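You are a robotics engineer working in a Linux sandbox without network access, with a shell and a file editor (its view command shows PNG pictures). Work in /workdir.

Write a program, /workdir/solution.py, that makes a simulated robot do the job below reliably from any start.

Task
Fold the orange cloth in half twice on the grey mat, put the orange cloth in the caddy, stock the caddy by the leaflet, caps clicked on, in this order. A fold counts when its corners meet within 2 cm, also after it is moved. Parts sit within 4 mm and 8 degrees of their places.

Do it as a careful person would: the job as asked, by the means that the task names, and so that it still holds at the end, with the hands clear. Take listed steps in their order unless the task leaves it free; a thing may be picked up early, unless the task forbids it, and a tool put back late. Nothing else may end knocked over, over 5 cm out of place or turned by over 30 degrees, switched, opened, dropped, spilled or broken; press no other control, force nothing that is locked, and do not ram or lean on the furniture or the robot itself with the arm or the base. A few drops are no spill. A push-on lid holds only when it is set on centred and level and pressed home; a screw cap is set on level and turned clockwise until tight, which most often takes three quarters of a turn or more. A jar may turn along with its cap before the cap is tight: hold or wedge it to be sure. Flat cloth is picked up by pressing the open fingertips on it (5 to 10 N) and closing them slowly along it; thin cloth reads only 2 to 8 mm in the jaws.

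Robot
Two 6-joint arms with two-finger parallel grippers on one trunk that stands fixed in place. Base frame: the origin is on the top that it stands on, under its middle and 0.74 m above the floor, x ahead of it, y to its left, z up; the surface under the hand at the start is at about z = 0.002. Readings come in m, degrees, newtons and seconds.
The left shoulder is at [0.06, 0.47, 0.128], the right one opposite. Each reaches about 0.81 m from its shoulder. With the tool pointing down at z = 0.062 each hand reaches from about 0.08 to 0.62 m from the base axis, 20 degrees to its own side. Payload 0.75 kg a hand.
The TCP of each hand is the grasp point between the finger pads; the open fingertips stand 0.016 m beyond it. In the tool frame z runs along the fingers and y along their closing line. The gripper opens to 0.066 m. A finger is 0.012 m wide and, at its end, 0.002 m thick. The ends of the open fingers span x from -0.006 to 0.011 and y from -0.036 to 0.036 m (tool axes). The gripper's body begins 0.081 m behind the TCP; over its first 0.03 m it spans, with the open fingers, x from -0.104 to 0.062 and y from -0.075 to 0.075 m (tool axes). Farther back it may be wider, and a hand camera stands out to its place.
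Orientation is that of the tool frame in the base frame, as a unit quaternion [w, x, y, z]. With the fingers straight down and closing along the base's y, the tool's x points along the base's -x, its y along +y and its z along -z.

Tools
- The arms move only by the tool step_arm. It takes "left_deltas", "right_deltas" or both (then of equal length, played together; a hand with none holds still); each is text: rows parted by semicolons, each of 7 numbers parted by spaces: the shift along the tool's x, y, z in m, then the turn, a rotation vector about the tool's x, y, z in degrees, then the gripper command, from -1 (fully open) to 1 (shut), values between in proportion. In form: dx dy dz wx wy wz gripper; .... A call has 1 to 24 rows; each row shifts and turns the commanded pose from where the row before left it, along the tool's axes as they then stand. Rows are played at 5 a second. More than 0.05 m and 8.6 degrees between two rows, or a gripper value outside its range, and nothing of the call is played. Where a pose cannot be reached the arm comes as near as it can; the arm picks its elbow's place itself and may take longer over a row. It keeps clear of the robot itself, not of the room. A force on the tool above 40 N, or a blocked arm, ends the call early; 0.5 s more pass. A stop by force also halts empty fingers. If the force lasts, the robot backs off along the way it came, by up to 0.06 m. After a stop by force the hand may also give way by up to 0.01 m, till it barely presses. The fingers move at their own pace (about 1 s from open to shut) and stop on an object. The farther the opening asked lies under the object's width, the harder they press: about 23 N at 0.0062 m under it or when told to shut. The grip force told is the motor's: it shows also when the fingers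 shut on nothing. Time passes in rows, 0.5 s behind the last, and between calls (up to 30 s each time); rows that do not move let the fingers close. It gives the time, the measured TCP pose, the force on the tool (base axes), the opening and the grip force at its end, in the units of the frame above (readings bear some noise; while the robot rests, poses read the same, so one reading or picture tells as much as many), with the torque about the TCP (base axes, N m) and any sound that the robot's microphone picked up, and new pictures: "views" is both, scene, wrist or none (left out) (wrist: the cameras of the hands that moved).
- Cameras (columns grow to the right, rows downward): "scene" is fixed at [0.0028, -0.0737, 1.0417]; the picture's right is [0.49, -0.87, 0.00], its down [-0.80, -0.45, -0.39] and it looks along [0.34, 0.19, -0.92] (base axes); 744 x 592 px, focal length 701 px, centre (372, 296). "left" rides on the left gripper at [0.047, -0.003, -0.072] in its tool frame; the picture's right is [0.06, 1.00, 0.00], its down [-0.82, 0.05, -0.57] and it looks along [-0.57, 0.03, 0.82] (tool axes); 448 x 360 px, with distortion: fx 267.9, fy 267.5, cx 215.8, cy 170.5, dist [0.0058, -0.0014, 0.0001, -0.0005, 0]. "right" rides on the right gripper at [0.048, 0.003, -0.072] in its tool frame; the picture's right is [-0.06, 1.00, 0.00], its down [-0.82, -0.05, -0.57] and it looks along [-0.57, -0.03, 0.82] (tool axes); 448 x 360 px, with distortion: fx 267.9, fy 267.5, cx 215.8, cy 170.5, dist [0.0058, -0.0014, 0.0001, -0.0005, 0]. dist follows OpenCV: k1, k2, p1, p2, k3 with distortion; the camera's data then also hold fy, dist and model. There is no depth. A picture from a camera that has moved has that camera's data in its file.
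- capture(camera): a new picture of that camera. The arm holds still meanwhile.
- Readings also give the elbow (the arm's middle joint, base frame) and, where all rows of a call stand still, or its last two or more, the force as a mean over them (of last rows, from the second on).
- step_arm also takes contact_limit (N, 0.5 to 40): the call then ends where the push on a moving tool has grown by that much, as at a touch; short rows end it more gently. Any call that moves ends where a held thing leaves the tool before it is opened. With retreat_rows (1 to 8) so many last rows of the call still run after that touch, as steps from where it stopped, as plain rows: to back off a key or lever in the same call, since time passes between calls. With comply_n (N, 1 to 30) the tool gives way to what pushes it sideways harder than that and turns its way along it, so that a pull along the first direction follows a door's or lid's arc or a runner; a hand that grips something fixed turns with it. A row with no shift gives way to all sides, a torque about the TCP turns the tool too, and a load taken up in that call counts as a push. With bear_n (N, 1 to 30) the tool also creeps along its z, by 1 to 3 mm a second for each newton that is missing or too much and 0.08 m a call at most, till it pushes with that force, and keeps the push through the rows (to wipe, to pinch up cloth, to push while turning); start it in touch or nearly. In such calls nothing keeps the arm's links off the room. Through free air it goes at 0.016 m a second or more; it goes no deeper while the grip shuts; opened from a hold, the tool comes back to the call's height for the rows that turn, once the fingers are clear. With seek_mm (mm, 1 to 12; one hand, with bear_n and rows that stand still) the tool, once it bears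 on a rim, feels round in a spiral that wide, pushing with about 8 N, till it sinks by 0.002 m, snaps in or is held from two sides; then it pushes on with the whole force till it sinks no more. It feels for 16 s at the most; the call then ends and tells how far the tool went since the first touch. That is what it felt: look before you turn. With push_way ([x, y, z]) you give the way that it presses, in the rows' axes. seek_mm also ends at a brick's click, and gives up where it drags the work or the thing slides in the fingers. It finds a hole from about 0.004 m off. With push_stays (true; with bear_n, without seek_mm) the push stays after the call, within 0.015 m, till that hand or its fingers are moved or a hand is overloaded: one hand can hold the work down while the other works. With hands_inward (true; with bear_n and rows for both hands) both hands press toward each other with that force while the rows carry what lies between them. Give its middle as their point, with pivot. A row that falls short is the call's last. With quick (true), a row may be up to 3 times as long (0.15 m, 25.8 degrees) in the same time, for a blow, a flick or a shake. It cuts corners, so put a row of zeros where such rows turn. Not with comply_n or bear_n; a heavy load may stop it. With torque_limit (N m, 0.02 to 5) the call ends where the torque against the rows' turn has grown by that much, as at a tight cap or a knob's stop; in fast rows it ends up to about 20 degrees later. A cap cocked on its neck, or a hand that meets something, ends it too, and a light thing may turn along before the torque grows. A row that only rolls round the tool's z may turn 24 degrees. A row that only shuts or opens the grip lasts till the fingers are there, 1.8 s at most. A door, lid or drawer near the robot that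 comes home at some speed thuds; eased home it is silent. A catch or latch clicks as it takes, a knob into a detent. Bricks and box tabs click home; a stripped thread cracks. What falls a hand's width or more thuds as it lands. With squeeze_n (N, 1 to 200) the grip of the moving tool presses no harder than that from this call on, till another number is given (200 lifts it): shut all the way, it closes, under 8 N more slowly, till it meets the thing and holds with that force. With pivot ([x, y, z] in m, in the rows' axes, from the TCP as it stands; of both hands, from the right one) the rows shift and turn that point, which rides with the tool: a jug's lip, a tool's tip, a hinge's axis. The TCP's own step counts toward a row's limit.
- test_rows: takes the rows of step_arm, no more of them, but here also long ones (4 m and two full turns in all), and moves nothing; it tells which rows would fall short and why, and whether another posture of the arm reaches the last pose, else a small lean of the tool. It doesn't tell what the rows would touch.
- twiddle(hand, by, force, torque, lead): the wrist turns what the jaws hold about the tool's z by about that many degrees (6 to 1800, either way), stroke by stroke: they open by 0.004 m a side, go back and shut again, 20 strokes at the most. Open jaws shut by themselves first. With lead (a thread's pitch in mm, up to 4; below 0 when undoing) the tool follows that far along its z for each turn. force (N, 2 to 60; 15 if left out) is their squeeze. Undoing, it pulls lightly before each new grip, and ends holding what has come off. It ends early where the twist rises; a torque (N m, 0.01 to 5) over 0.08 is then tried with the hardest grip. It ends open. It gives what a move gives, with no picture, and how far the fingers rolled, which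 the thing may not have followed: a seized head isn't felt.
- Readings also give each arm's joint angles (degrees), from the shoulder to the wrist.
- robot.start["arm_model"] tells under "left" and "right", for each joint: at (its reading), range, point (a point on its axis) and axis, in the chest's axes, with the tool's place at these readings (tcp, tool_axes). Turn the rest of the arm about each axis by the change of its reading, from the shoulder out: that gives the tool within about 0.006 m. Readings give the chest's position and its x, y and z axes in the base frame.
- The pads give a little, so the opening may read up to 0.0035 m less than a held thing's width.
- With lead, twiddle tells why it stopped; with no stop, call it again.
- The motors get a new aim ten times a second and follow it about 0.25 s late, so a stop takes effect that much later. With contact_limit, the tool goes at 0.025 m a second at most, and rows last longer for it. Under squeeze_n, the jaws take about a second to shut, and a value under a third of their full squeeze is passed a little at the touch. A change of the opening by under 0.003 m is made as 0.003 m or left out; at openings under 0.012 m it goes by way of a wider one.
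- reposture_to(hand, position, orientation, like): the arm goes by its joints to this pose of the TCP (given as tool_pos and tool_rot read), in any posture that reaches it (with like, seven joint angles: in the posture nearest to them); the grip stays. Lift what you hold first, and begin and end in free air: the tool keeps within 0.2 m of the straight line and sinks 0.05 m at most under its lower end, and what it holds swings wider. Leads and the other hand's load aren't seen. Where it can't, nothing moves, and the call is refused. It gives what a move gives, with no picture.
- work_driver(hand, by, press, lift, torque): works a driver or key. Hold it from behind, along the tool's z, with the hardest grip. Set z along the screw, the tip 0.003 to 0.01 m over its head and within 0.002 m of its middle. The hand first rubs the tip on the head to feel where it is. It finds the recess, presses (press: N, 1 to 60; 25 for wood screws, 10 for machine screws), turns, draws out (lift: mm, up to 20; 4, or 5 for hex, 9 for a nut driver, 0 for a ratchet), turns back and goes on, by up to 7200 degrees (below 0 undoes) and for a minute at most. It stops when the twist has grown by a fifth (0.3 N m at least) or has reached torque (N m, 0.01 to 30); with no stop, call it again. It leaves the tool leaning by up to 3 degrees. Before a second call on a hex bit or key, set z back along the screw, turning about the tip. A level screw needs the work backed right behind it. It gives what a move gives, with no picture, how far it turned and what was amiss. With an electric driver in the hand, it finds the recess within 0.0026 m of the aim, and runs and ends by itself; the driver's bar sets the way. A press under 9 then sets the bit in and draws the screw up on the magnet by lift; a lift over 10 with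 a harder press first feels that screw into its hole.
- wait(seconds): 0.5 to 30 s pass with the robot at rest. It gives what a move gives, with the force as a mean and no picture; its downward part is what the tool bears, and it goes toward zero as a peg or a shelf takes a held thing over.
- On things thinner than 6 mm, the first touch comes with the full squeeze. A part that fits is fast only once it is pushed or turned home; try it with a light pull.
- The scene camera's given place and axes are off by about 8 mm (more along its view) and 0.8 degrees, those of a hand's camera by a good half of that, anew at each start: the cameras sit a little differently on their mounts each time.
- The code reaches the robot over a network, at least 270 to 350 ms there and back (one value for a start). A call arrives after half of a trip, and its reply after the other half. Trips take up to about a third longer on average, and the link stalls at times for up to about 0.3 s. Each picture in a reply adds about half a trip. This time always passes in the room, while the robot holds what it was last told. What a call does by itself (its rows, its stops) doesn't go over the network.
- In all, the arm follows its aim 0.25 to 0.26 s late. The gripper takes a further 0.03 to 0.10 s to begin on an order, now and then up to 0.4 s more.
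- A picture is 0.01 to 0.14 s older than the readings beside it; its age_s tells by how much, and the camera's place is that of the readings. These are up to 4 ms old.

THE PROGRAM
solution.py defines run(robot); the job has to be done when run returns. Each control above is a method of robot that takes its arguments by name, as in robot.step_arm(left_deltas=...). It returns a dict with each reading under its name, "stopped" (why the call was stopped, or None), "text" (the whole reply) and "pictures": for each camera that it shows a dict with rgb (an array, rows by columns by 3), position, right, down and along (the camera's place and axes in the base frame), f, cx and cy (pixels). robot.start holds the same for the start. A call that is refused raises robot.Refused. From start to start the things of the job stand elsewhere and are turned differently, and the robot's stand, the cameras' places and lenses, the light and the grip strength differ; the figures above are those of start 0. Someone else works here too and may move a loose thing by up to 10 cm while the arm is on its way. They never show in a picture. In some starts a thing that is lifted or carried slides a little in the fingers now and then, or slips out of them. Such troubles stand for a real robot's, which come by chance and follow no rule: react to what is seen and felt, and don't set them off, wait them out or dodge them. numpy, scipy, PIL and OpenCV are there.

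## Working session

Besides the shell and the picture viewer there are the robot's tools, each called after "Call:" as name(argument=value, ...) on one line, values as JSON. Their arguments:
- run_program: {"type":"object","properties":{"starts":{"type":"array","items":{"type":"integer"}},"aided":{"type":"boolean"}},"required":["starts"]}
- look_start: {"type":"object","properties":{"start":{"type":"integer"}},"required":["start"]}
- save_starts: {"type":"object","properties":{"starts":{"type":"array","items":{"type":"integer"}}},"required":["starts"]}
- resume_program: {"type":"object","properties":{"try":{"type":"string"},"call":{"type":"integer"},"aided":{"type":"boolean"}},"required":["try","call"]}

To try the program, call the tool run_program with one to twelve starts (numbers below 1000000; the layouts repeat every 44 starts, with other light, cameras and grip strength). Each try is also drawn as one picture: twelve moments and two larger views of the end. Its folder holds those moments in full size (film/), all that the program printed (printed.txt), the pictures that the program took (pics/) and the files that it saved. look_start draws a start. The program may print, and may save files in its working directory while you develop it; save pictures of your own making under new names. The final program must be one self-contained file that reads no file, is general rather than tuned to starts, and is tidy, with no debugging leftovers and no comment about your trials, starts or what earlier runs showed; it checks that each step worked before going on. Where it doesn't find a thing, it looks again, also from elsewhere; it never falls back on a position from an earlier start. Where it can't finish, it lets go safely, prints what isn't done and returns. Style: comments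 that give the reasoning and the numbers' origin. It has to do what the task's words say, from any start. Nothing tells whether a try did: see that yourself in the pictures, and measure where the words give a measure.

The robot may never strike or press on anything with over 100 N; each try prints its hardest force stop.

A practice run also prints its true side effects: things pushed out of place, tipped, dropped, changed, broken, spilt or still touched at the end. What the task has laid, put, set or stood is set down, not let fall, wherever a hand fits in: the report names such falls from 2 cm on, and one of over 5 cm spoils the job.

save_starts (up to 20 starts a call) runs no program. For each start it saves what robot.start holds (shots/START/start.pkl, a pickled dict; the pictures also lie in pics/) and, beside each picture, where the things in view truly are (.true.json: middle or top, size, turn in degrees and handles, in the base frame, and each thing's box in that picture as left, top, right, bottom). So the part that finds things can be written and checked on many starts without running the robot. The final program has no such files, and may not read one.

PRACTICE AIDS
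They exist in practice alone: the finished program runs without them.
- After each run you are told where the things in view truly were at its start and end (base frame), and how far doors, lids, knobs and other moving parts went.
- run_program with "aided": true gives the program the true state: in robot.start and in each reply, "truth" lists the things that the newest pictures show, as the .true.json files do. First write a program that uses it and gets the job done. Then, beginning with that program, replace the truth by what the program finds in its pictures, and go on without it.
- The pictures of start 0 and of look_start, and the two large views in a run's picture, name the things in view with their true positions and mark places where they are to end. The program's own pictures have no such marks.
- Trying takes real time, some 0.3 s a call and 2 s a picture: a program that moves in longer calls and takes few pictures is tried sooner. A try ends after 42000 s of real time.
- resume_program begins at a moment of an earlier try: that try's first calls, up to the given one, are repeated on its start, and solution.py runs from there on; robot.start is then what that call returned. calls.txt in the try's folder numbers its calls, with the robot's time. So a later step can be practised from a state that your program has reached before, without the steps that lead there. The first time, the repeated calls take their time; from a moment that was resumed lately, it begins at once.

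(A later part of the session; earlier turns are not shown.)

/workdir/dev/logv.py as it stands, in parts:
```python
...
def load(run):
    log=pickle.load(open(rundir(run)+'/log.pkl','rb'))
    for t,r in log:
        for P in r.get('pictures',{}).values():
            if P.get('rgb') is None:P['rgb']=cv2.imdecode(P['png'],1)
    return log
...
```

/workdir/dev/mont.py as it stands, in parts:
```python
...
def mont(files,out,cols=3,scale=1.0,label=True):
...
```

```bash
cd /workdir; cat src/g_cloth.py dev/x10.py dev/hook.py dev/cl.py dev/build.py dev/top.py dev/logv.py
```

```text
# ---------------------------------------------------------------------------------------------
# Handling the cloth
# ---------------------------------------------------------------------------------------------

SIDE = 0.277        # of the cloth, as it measures lying flat
LAYER = 0.0013      # its thickness, from the heights at which the fingertips meet it
PINCH = 0.032       # a narrower pinch raises too low a pleat to hold
SCOOP = 0.044
LEANS = range(-30, 46, 5)
BANKS = (0, -15, 15, -30, 30, -45, 45)


def raised(stance, z):
    """Poses with the lowest corner of the fingertips, which are 0.01 wide, at this height."""
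    return {side: tip_pose(at_height(tip, z + 0.005 * abs(np.sin(np.radians(angles[1])))), angles)
            for side, (tip, angles) in stance.items()}


def one_step(poses):
    return {side: [pose] for side, pose in poses.items()}


def bear(arms, side, track, **options):
    """Run a track while pressing straight down with the 5 N that take hold of cloth."""
    return arms.play({side: track}, bear_n=5, push_way=(-arms.pose(side)[1][2]).round(4).tolist(), **options)


def come_down(arms, stance, openings, top):
    """Bring open fingertips to just over the cloth; the arms are too stiff to go further unfelt."""
    arms.jaws.update(openings)
    travel(arms, raised(stance, top + 0.03))
    arms.move_all(one_step(raised(stance, top + 0.012)), step=0.01, rest=1)
    arms.settle(raised(stance, top + 0.008), 0.0015)
    arms.move_all(one_step(raised(stance, top + 0.004)), rest=1)


def pinch(arms, side, sweep=None):
    """Press and shut. With sweep, the hand goes that way so that only the finger behind travels."""
    opening = arms.jaws[side]
    bear(arms, side, [(arms.joints(side), opening)] * 5)
    p, R = arms.pose(side)
    track = [(arms.joints(side), 0)]
    if sweep is not None:
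        track = [(arms.world.joints_for(side, (p + sweep * (opening - o) / 2, R)), o if o > 0.01 else 0)
                 for o in np.linspace(opening, 0.006, 7)[1:]]
    if not bear(arms, side, track, look=True):
        arms.set_jaws({side: 0})


def unpinch(arms, side, opening):
    """Open while pressing, so that the fingertips pull their pleat flat again."""
    bear(arms, side, [(arms.joints(side), 0)] * 5)
    bear(arms, side, [(arms.joints(side), o) for o in np.linspace(0.014, opening, 5)] + [(arms.joints(side), opening)], look=True)


def corner_choices(corner, inward):
    """Pinches from all sides that have both fingertips 4 mm inside the edges of a square corner."""
    edges = np.array([toward(inward - 45), toward(inward + 45)])
    choices = []
    for turn in range(0, 360, 15):
        yaw = inward + turn
        insets = 0.004 + PINCH / 2 * np.abs(edges @ toward(yaw + 90)) + 0.004 * np.abs(edges @ toward(yaw))
        choices += [(abs(wrap(turn, 180)) / 6, corner + insets @ edges, (yaw, lean, 0)) for lean in LEANS]
    return choices


def edge_choices(tip, inward):
    """Pinches whose pleat runs inward from an edge."""
    return [(2 * abs(off), tip, (inward + flip + off, lean, 0))
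            for flip in (0, 180) for off in (0, -8, 8, -16, 16) for lean in LEANS]


def scoop_choices(edge, inward):
    """The outer finger stands on the mat; 6 degrees of bank leave the inner one on the layers."""
    tip = edge + toward(inward) * (SCOOP / 2 - 0.007)
    return [(2 * abs(off), tip, (inward - 90 * sign + off, lean, 6 * sign))
            for sign in (1, -1) for off in (0, -10, 10, -20, 20) for lean in LEANS]


def carried(room, before, tips, turns, level=False):
    """A stance at new places, with the hands turned along with the cloth and tilted as need be."""
    choices = {side: [(abs(off) + np.hypot(lean - angles[1], bank - angles[2]) / 2, tips[side],
                       (angles[0] + turns[side] + off, lean, bank))
                      for off in (0, -12, 12, -24, 24) for lean in LEANS for bank in BANKS[:1 if level else None]]
               for side, (_, angles) in before.items()}
    return best_stance(room, choices, PINCH if level else 0)


def plan_laying(room, stance, ends, turns, way, length, drag, level=False):
    """Stances that lift the cloth clear, touch its hem down and draw it along way to the ends.

    The hands go further than they sink, by drag, which pulls what has been laid straight.
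    """
    def places(back, z):
        return {side: at_height(end - way * back, z) for side, end in ends.items()}

    top, plan = length + 0.025, []
    stops = [({side: at_height(tip, top) for side, (tip, _) in stance.items()}, dict.fromkeys(stance, 0)),
             (places(length + drag, top), turns), (places((length + drag) * 0.55, length * 0.55), turns),
             (places(0.012, 0.03), turns), (places(0, 0.014), turns)]
    for k, (tips, turned) in enumerate(stops):
        before = {side: (None, (stance[side][1][0], *(plan[-1] if plan else stance)[side][1][1:])) for side in stance}
        plan.append(carried(room, before, tips, turned, level and k >= 3))
        if plan[-1] is None:
            return None
    return plan


def lay(arms, plan, dbg=None):
    for k, (stance, step, rest) in enumerate(zip(plan, (0.015, 0.015, 0.012, 0.012, 0.006), (2, 5, 0, 0, 1))):
        arms.move_all({side: [tip_pose(*stance[side])] for side in stance}, step=step, rest=rest, look=True)
        if dbg: dbg(k)
exec(open('/workdir/dev/cl.py').read())
def corners(arms,tag):
    c,mid=scene(arms,tag);f=shift(arms);return np.array([f(q) for q in c]),f(mid)
def show(x):dbg('plan',[{s:np.round(np.r_[st[s][0][:2]*1e3,wrap(st[s][1][0]),st[s][1][1:]]).astype(int).tolist() for s in st} for st in x])
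def away(arms,sides):arms.move_all({s:[lifted(arms,s,.02),lifted(arms,s,.06)] for s in sides},step=.012)
def topv(arms,c,tag):
    arms.jaws.update(left=.066,right=.066);dbg_tag(tag);y=heading(c-SHOULDER['right'])
    travel(arms,{'left':PARKED['left'],'right':looking_at(c+toward(y)*.03,y,-20,.25)},look=True)
def centre(room):
    m=room.world.pose('mat')[0];return np.array([m[0]-.04,np.clip(-.11,m[1]-.06,m[1]+.06),0])
def spread(arms,room):
    c,mid=corners(arms,'begin');C=centre(room)
    P={'left':at_height(c[3],.004),'right':at_height(c[2],.004)};inw={s:heading(mid-P[s]) for s in P}
    st=best_stance(room,{s:corner_choices(P[s],inw[s]) for s in P},PINCH,(0,.05));show([st])
    turns={'left':wrap(-135-inw['left']),'right':wrap(135-inw['right'])}
    ends={s:C+np.array([1,g,0])*(SIDE/2-.003)+rot_z(turns[s])@(st[s][0]-P[s])*[1,1,0] for s,g in(('left',1),('right',-1))}
    plan=plan_laying(room,st,ends,turns,toward(0),SIDE-.02,.04,True);show(plan)
    come_down(arms,st,dict.fromkeys(P,PINCH),.004)
    for s in P:pinch(arms,s)
    arms.move_all(one_step(raised(st,.04)),step=.008,look=True)
    lay(arms,plan,lambda k:scene(arms,'lay%d'%k))
    arms.move_all(one_step(raised(plan[-1],.009)),rest=1)
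    for s in P:unpinch(arms,s,PINCH+.004)
    away(arms,P);topv(arms,C,'top0');dbg_save('flat',arms)
def fold1(arms,room):
    c,mid=corners(arms,'flat');C=centre(room)
    a,b=c[0],c[1];e=unit(at_height(a-b,0));n=np.cross(e,UP)
    dl=unit(at_height(c[3]-a,0));dr=unit(at_height(c[2]-b,0))
    P={'left':at_height(a+dl*SIDE/2-e*.011,.004),'right':at_height(b+dr*SIDE/2+e*.011,.004)};u=heading(P['left']-P['right']);span=norm(P['left']-P['right'])
    st=best_stance(room,{'left':edge_choices(P['left'],u+180),'right':edge_choices(P['right'],u)},PINCH,(0,.05));show([st])
    U=62;M=C+[-.06,.02,0];ends={'left':M+toward(U)*span/2,'right':M-toward(U)*span/2}
    plan=plan_laying(room,st,ends,dict.fromkeys(P,wrap(U-u)),toward(U+90),SIDE/2,.04);show(plan)
    come_down(arms,st,dict.fromkeys(P,PINCH),.004)
    for s in P:pinch(arms,s)
    arms.move_all(one_step(raised(st,.04)),step=.008,look=True)
    lay(arms,plan,lambda k:k in(0,4) and scene(arms,'f1_%d'%k))
    arms.set_jaws(dict.fromkeys(P,.024),rows=2);away(arms,P);topv(arms,C,'top1');dbg_save('fold1',arms)
def fold2(arms,room):
    c,mid=corners(arms,'strip');C=centre(room)
    e=unit(at_height(c[0]+c[3]-c[1]-c[2],0));n=np.cross(UP,e);u=heading(n);m=at_height(c.mean(0),.005)
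    spread_=abs((c[0]+c[1]-c[2]-c[3])@n)/4
    edge=m-n*spread_;fold=m+n*(SIDE/2-.002)
    st=best_stance(room,{'left':edge_choices(fold-n*.009,u+180),'right':scoop_choices(edge,u)},SCOOP,(0,.05));show([st])
    held={'left':st['left'],'right':(st['right'][0]+n*(SCOOP/2-.003),st['right'][1])};span=norm(held['left'][0]-held['right'][0])
    U=140;M=C+[.03,.08,0];ends={'left':M+toward(U)*span/2,'right':M-toward(U)*span/2}
    plan=plan_laying(room,held,ends,dict.fromkeys(st,wrap(U-u)),toward(U-90),SIDE/2,.04);show(plan)
    come_down(arms,st,{'left':PINCH+.004,'right':SCOOP},.005)
    pinch(arms,'left');pinch(arms,'right',n)
    arms.move_all(one_step(raised(held,.04)),step=.008,look=True)
    lay(arms,plan,lambda k:k in(0,4) and scene(arms,'f2_%d'%k))
    arms.set_jaws(dict.fromkeys(st,.026),rows=2);away(arms,st);topv(arms,C,'top2');dbg_save('fold2',arms);scene(arms,'end')
def main(robot):
    arms=dbg_begin(robot);room=true_room(arms)
    spread(arms,room);fold1(arms,room);fold2(arms,room)
# ---- dev only ----
import pickle, os, sys, time, traceback
np.set_printoptions(precision=4, suppress=True, linewidth=220)
LOG = []; TAG = ['']; OFF = [0]
def dbg(*a):
    with open('dbg.txt', 'a') as f: print(*a, file=f)
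def dbg_tag(t): TAG[0] = t; dbg('##', t)
def dbg_img(name, im):
    os.makedirs('dbg', exist_ok=True); cv2.imwrite('dbg/%03d_%s.jpg' % (len(LOG) - 1, name), im)
def dbg_move(arms, tracks, options):
    r = arms.reply; LOG[-1][1]['_state'] = arms.world.state.copy()
    extra = [l for l in r['text'].split('\n') if not l.startswith(('left_', 'right_', 'chest', 'left joints', 'right joints', 'time_s', 'truth', 'stops so far'))]
    for s in tracks:
        dbg('%3d %4.0f' % (len(LOG) - 1, r['time_s']), s[0], 'n%d' % len(tracks[s]), np.round(arms.tip(s), 4), 'e', np.round(difference(arms.pose(s), arms.world.tool_pose(s, tracks[s][-1][0])), 1), 'F', r[s + '_contact_force'], 'op', r[s + '_opening'], r[s + '_grasp_force'], options or '', str(extra)[:300] if extra else '')
def dbg_truth(name):
    for _, r in LOG[::-1]:
        for t in r.get('truth', []):
            if t['name'] == name: return t
class Rec:
    def __init__(s, robot):
        s.r = robot; s.start = robot.start; s.Refused = robot.Refused; LOG.append(('start', dict(robot.start)))
    def __getattr__(s, name):
        def f(**k):
            r = getattr(s.r, name)(**k); d = dict(r); d['_call'] = (name, k); LOG.append((TAG[0], d)); return r
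        return f
def dbg_key(r): return tuple(np.round(np.r_[r['time_s'], r['left_tool_pos'], r['right_tool_pos']], 4).tolist())
def dbg_save(name, arms, **extra):
    """state for resuming at the present call"""
    a = {k: v for k, v in vars(arms).items() if k not in ('robot', 'world', 'reply')}
    pickle.dump((dbg_key(arms.reply), dict(vars(arms.world)), a, extra), open('state_%s_%d.pkl' % (name, OFF[0] + len(LOG) - 1), 'wb'))
    dbg('saved', name, OFF[0] + len(LOG) - 1, arms.reply['time_s'])
def dbg_resume(robot):
    """arms, extra for a resumed try, or None"""
    import glob
    if robot.start['time_s'] == 0: return None
    key = np.array(dbg_key(robot.start)); best = None
    for f in glob.glob('/workdir/runs/*/state_*.pkl'):
        try: k, w, a, extra = pickle.load(open(f, 'rb'))
        except Exception: continue
        d = np.abs(np.array(k) - key) @ np.r_[0.001, np.ones(6)]
        if best is None or d < best[0]: best = d, f, w, a, extra
    d, f, w, a, extra = best; dbg('resumed', f, d); OFF[0] = int(f[:-4].split('_')[-1])
    world = World(); vars(world).update(w); arms = Arms(robot, world); vars(arms).update({k: v for k, v in a.items() if k not in ('told', 'lead')})
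    return arms, extra
def dbg_begin(robot):
    got = dbg_resume(robot)
    if got: return got[0]
    arms = Arms(robot, World()); survey(arms); w = arms.world
    for s in SHOULDER: dbg(s, np.round(w.arm(s), 1))
    for t, n in (('mat', 'grey mat'), ('caddy', 'teal cleaning caddy')): dbg(t, w.pose(t)[0], heading(w.pose(t)[1][:, 0]), dbg_truth(n))
    dbg_save('survey', arms); return arms
def dev_run(robot, main):
    try: main(Rec(robot))
    except Exception: dbg(traceback.format_exc()); print(traceback.format_exc()[-1500:])
    finally:
        for _, r in LOG:
            if 'pictures' in r: r['pictures'] = {c: {**P, 'rgb': None, 'png': cv2.imencode('.png', P['rgb'])[1]} for c, P in r['pictures'].items()}
        pickle.dump(LOG, open('log.pkl', 'wb'))
LIKE = []
def dbg_like(*a): LIKE.append(a)

def scene(arms,tag=''):
    dbg_tag(tag);r=arms.robot.capture(camera='scene');t=dbg_truth('orange cloth')
    c=np.array(t['own_corners']);dbg('cloth',c.tolist(),t['lies_open'],t['top_z'],'sides',np.round(norm(c-np.roll(c,1,0)),3),{k:v for k,v in t.items() if k not in('name','centre','corners','top_z','own_corners','lies_open')});return c,np.array(t['centre'])
def best_rot(side,pts,yaw,period=180,turn_cost=.5):
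    out=heading(pts[0]-SHOULDER[side]);y0=out+wrap(yaw-out,period);best=(1e9,)
    for l in range(0,50,5):
        for d in range(-90,91,10):
            R=tool_rot(y0+d,l);ps=[tip_pose(p,R) for p in pts]
            if all(reachable(side,*p) for p in ps):
                best=min(best,(l+abs(d)*turn_cost+2*max(0,60-min(inverse(side,*p)[2] for p in ps)),l,d))
    dbg('rot',side,y0,best);return tool_rot(y0+best[2],best[1])
def low(R):return .0051*np.sqrt(1-min(1,R[2,2]**2))
def pinch_old(arms,poses,opening=.03,force=5,z=.007):
    """poses: side->(xy,R)"""
    up=lambda h:{s:tip_pose(at_height(p,h+low(R)),R) for s,(p,R) in poses.items()}
    for s in poses:arms.jaws[s]=opening
    arms.move_all({s:[p] for s,p in up(.08).items()})
    arms.move_all({s:[p] for s,p in up(.035).items()},step=.02,rest=1,look=True)
    arms.move_all({s:[p] for s,p in up(.015).items()},step=.01,rest=1)
    arms.settle(up(.013),.002,2)
    arms.move_all({s:[p] for s,p in up(z).items()},step=.01,rest=1)
    for s in poses:
        way=(-arms.pose(s)[1][2]).round(4).tolist()
        arms.play({s:[(arms.joints(s),opening)]*6},bear_n=force,push_way=way)
        q=arms.joints(s);steps=list(np.arange(opening-.005,.0119,-.005))+[0]
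        if not arms.play({s:[(q,o) for o in steps]},bear_n=force,push_way=way,look=True):arms.set_jaws({s:0},look=True)
def lifted(arms,s,dz,d=(0,0,0)):
    p,R=arms.pose(s);return p+UP*dz+d,R
def overview(arms):
    m=arms.world.pose('mat')[0];arms.jaws.update(left=.066,right=.066)
    arms.move_all({'left':[PARKED['left']],'right':[survey_pose(.3,-.26,40)]},look=True)
SH=dict(zip(['bottle','blower','tube','pot','blue cap','black cap','lid'],['white spray bottle','red air blower','yellow swab tube','green putty pot','blue bottle cap','black tube cap','green pot lid']))
def true_room(arms):
    room=Room(arms.world);arms.robot.capture(camera='scene')
    for n,m in SH.items():
        t=dbg_truth(m)
        if t:room.feet[n]=at_height(t['centre'],0)
    return room
def shift(arms):
    t=dbg_truth('grey mat');p,R=arms.world.pose('mat');A=rot_z(wrap(heading(R[:,0])-90,180))
    return lambda q:at_height(p+A@(np.array(q)-t['top']),q[2])
def options(room,side,tip,yaw,slack=(0,),flip=(0,180),leans=range(-30,46,5),opening=.04,rise=(0,.04),banks=(0,)):
    out=[];pre=[]
    for f,d,l,b in itertools.product(flip,slack,leans,banks):
        R=tool_rot(yaw+f+d,l,b);c=abs(l)*.5+abs(d)+abs(b)*.6+max(strain(side,tip_pose(tip+UP*h,R)) for h in rise)
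        if c<1e3:pre.append((c,wrap(yaw+f+d),l,b))
    for c,*x in sorted(pre)[:120]:
        R=tool_rot(*x);cl=min(room.clearance(tip_pose(tip+UP*h,R),opening) for h in rise)
        if cl>.008:out.append((c+max(0,.025-cl)*1500,*x))
    return sorted(out)
def choose(room,tips,yaws,flips=None,**k):
    o={s:options(room,s,tips[s],yaws[s],flip=flips[s] if flips else (0,180),**k)[:40] for s in tips}
    for c,a,b in sorted((a[0]+b[0],a,b) for a in o['left'] for b in o['right']):
        g=hands_gap({s:tip_pose(tips[s],tool_rot(*x[1:])) for s,x in(('left',a),('right',b))})
        if g>.02:dbg('choose',np.round(a,1),np.round(b,1),round(g,3));return {'left':a[1:],'right':b[1:]}
    raise Trouble('no stance %s %s'%(o['left'][:1],o['right'][:1]))
def goto(arms,poses):
    arms.move_all({s:[(at_height(arms.pose(s)[0],max(.17,arms.pose(s)[0][2])),arms.pose(s)[1]),(at_height(p,.17),R)] for s,(p,R) in poses.items()})
def pinch2(arms,P,opening=.032,force=5,z=.007):
    up=lambda h:{s:tip_pose(at_height(p,h+low(R)),R) for s,(p,R) in P.items()}
    for s in P:arms.jaws[s]=opening
    goto(arms,up(.1))
    arms.move_all({s:[p] for s,p in up(z+.02).items()},step=.02,rest=1,look=True)
    arms.move_all({s:[p] for s,p in up(z+.007).items()},step=.01,rest=1)
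    arms.settle(up(z+.005),.0015,2)
    arms.move_all({s:[p] for s,p in up(z).items()},step=.01,rest=1)
    for s in P:
        way=(-arms.pose(s)[1][2]).round(4).tolist()
        arms.play({s:[(arms.joints(s),opening)]*4},bear_n=force,push_way=way)
        if not arms.play({s:[(arms.joints(s),0)]},bear_n=force,push_way=way,look=True):arms.set_jaws({s:0},look=True)
def fold_by_middle(arms,room,pts,mid_end,u_end,d_end,L,opening=.032,z=.007,drag=.04,tag='',zend=.012):
    """pts: side->pinch point; u_end: heading right->left at the end; d_end: +1/-1 lay toward u+90*d"""
    u=heading(pts['left']-pts['right']);span=norm((pts['left']-pts['right'])[:2])
    st=choose(room,{s:at_height(p,.004) for s,p in pts.items()},{'left':u+180,'right':u},slack=(0,-10,10))
    flips={s:(0 if abs(wrap(st[s][0]-(u+180 if s=='left' else u)))<90 else 180,) for s in pts}
    pinch2(arms,{s:(pts[s],tool_rot(*st[s])) for s in pts},opening,z=z)
    def at(mid,u,h,**k):
        tips={s:at_height(mid+toward(u)*span/2*sg,h) for s,sg in(('left',1),('right',-1))}
        c=choose(room,tips,{'left':u+180,'right':u},flips,slack=(0,-15,15),rise=(0,),opening=0,banks=(0,-15,15,-30,30,-45,45),**k)
        return {s:tip_pose(tips[s],tool_rot(*c[s])) for s in tips}
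    def go(*ps,**k):arms.move_all({s:[p[s] for p in ps] for s in pts},**k)
    mid=(pts['left']+pts['right'])/2;d=toward(u_end+90*d_end)
    go({s:tip_pose(at_height(pts[s],.04),tool_rot(*st[s])) for s in pts},step=.008,look=True);scene(arms,tag+'lift')
    go(at(mid,u,L+.03),step=.015,rest=3,look=True);scene(arms,tag+'hang')
    dbg_save('hang',arms)
    go(at(mid_end-d*(L+drag+.02),u_end,L+.03),step=.015,rest=3)
    go(at(mid_end-d*(L*.5+drag*.6),u_end,L*.5),step=.012,look=True);scene(arms,tag+'half')
    go(at(mid_end-d*.02,u_end,.022),at(mid_end,u_end,zend),step=.01,look=True);scene(arms,tag+'laid')
    arms.set_jaws({s:.024 for s in pts},rows=2);arms.move_all({s:[lifted(arms,s,.04),lifted(arms,s,.16)] for s in pts},step=.02)
def top_view(arms,c,tag='top'):
    arms.jaws.update(left=.066,right=.066);dbg_tag(tag);y=heading(c-SHOULDER['right'])
    arms.move_all({'left':[PARKED['left']],'right':[looking_at(c-toward(y)*.0,y,-20,.25)]},look=True)
"""build.py dev [experiment.py] | final | lib"""
import sys,glob,re
parts=[open(f).read().rstrip('\n')+'\n' for f in sorted(glob.glob('/workdir/src/*.py'))]
src='\n\n'.join(parts)
if sys.argv[1]=='final':
    src='\n'.join(l for l in src.split('\n') if not l.rstrip().endswith('#DBG'))
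    assert 'dbg' not in src.lower()
    open('/workdir/solution.py','w').write(src)
else:
    src=src.replace('def run(robot):','def main(robot):')+'\n\n'+open('/workdir/dev/hook.py').read()
    open('/workdir/dev/lib.py','w').write(src)
    if sys.argv[1]=='dev':
        if len(sys.argv)>2:src+='\n\n'+open(sys.argv[2]).read()
        src+='\n\ndef run(robot):\n    dev_run(robot, main)\n'
        open('/workdir/solution.py','w').write(src)
compile(src,'s','exec')
"""top.py run idx,idx cx cy [half] : rectified wrist views with true corners"""
import sys;sys.path.insert(0,'/workdir/dev')
from replay import *
import glob
def world_of(run):
    fs=glob.glob(rundir(run)+'/state_*.pkl')
    if not fs:fs=[open(rundir(run)+'/dbg.txt').readline().split()[1]]
    k,wd,a,e=pickle.load(open(sorted(fs)[-1],'rb'));w=World();vars(w).update(wd);return w
def rect(v,c,half=.19,cell=.0005,z=.004):
    u=np.arange(half,-half,-cell);X,Y=np.meshgrid(c[0]+u,c[1]+u,indexing='ij');P=np.stack([X,Y,X*0+z],-1);px=v.pixels(P).astype(np.float32)
    im=cv2.remap(np.ascontiguousarray(v.rgb[...,::-1]),px[...,0],px[...,1],cv2.INTER_CUBIC)
    return im,lambda p:(int((c[1]+half-p[1])/cell),int((c[0]+half-p[0])/cell))
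if __name__=='__main__':
    run=sys.argv[1];log=load(run);w=world_of(run);ims=[];half=float(sys.argv[3]) if len(sys.argv)>3 else .19
    for i,(t,r) in enumerate(log):
        if not(t.startswith(sys.argv[2]) or str(i) in sys.argv[2].split(',')):continue
        for s in SHOULDER:
            T=[x for x in r.get('truth',[]) if x['name']=='orange cloth']
            if s in r.get('pictures',{}) and T and 'left_tool_pos' in r:
                v=View(r,s,w);T=T[0]
                if not v.sees(np.array([T['centre']]))[0]:continue
                im,f=rect(v,T['centre'],half,half/(int(sys.argv[4]) if len(sys.argv)>4 else 380))
                for k,p in enumerate(T['own_corners']):cv2.circle(im,f(p),3,(0,255,0),1);cv2.putText(im,str(k),f(p),0,.5,(255,255,255),1)
                cv2.putText(im,f'{i} {t} {s}',(3,20),0,.7,(0,255,255),2);ims.append(im)
    mont(ims,'/workdir/dev/v/a.png',min(len(ims),int(sys.argv[5]) if len(sys.argv)>5 else 3));print(len(ims))
import sys,pickle,cv2,numpy as np,glob
sys.path.insert(0,'/workdir/dev')
from mont import mont
def rundir(run):return sorted(glob.glob(f'/workdir/runs/{run}'))[-1]
def load(run):
    log=pickle.load(open(rundir(run)+'/log.pkl','rb'))
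    for t,r in log:
        for P in r.get('pictures',{}).values():
            if P.get('rgb') is None:P['rgb']=cv2.imdecode(P['png'],1)
    return log
def pics(run,sel=None,cam=None,tag=None):
    log=load(run);out=[]
    for i,(t,r) in enumerate(log):
        if sel and i not in sel:continue
        if tag and not t.startswith(tag):continue
        for c,P in r.get('pictures',{}).items():
            if cam and c not in cam:continue
            im=np.ascontiguousarray(P['rgb'][...,::-1])
            if c=='scene' and cam!=['scene']:im=cv2.resize(im,(452,360),interpolation=cv2.INTER_AREA)[:,:448].copy()
            s=f'{i} {t} {c[0]}';cv2.putText(im,s,(3,20),0,0.7,(0,0,0),4);cv2.putText(im,s,(3,20),0,0.7,(0,255,255),1);out.append(im)
    return out
if __name__=='__main__':
    a=sys.argv;sel=[i for p in a[2].split(',') for i in range(int(p.split('-')[0]),int(p.split('-')[-1])+1)]
    ims=[i for run in a[1].split(',') for i in pics(run,sel,a[5].split(',') if len(a)>5 else None)]
    mont(ims,'/workdir/dev/v/a.png',int(a[3]),float(a[4]));print(len(ims))
```

```bash
cd /workdir; cat dev/mont.py; for s in 0 7 8 10; do python dev/top.py 017_start$s top 0.19 230 3; cp dev/v/a.png dev/v/t$s.png; done; python -c "
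import cv2,numpy as np
ims=[cv2.imread(f'dev/v/t{s}.png') for s in (0,7,8,10)]
print([i.shape for i in ims])
cv2.imwrite('dev/v/a.png',np.vstack(ims))"
```

```text
import sys,cv2,numpy as np
def mont(files,out,cols=3,scale=1.0,label=True):
    ims=[]
    for f in files:
        im=cv2.imread(f) if isinstance(f,str) else f
        if scale!=1: im=cv2.resize(im,None,fx=scale,fy=scale,interpolation=cv2.INTER_AREA if scale<1 else cv2.INTER_CUBIC)
        if label and isinstance(f,str):
            im=im.copy(); t='/'.join(f.split('/')[-3:]).replace('/pics','').replace('.png','')
            cv2.putText(im,t,(3,14),0,0.45,(0,0,0),3);cv2.putText(im,t,(3,14),0,0.45,(0,255,255),1)
        ims.append(im)
    h=max(i.shape[0] for i in ims);w=max(i.shape[1] for i in ims)
    rows=(len(ims)+cols-1)//cols
    M=np.zeros((rows*h,cols*w,3),np.uint8)
    for k,i in enumerate(ims): M[k//cols*h:k//cols*h+i.shape[0],k%cols*w:k%cols*w+i.shape[1]]=i
    cv2.imwrite(out,M)
if __name__=='__main__':
    mont(sys.argv[4:],sys.argv[1],int(sys.argv[2]),float(sys.argv[3]))
3
3
3
3
[(460, 1380, 3), (460, 1380, 3), (460, 1380, 3), (460, 1380, 3)]
```

View /workdir/dev/v/a.png

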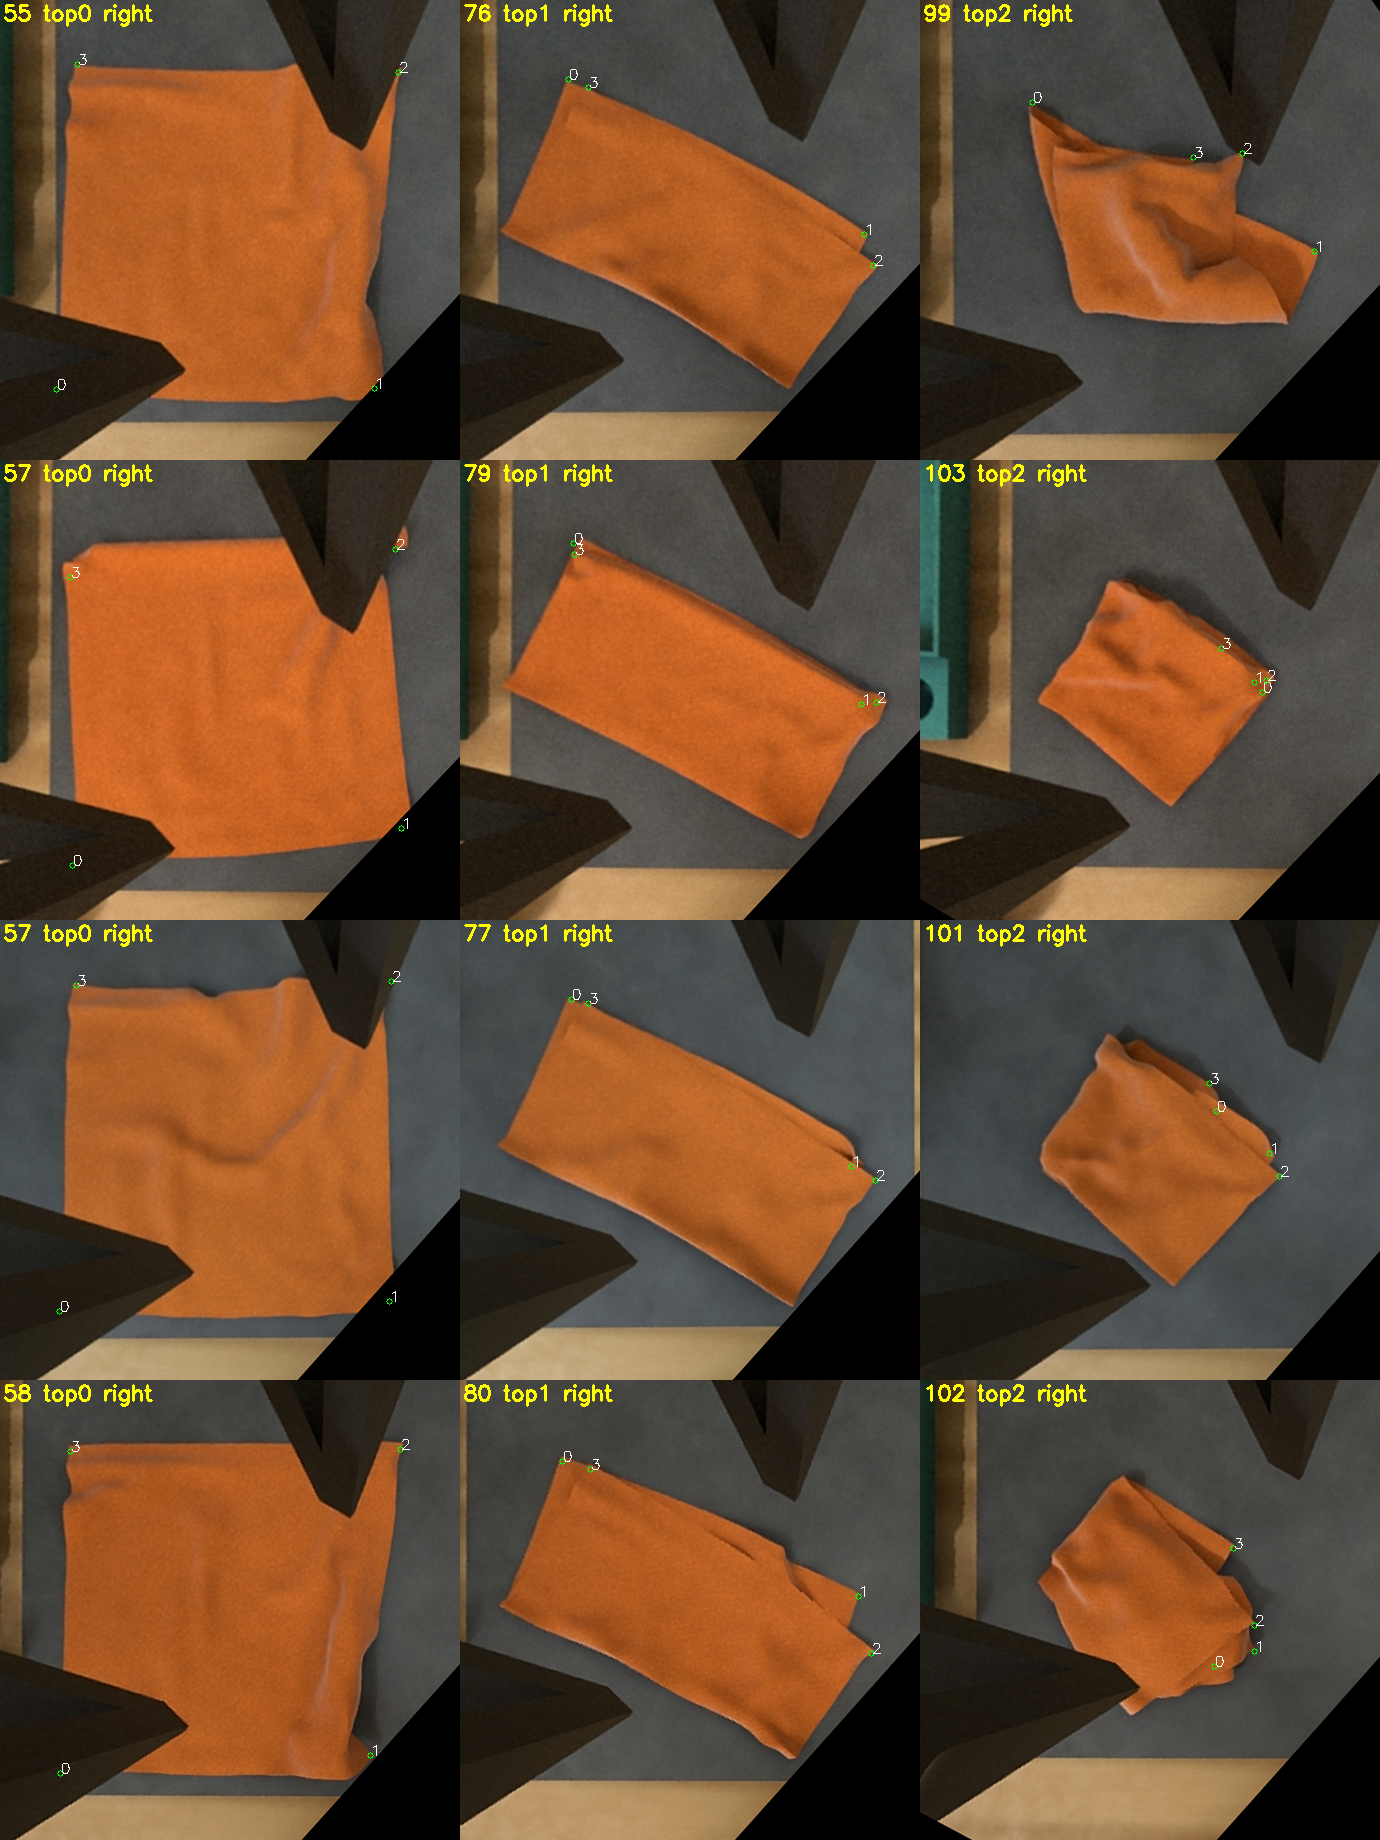

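```bash
cd /workdir; python - <<'E'
import sys;sys.path.insert(0,'dev')
from logv import *
ims=[]
for s in (7,8):
    log=load(f'017_start{s}')
    for i,(t,r) in enumerate(log):
        if 'scene' in r.get('pictures',{}) and t in('flat','f2_0','f2_4'):
            im=np.ascontiguousarray(r['pictures']['scene']['rgb'][...,::-1]);cv2.putText(im,f'{s} {i} {t}',(3,20),0,.7,(0,255,255),2);ims.append(im)
mont(ims,'dev/v/a.png',3,.7);print(len(ims))
E
```

```text
6
```

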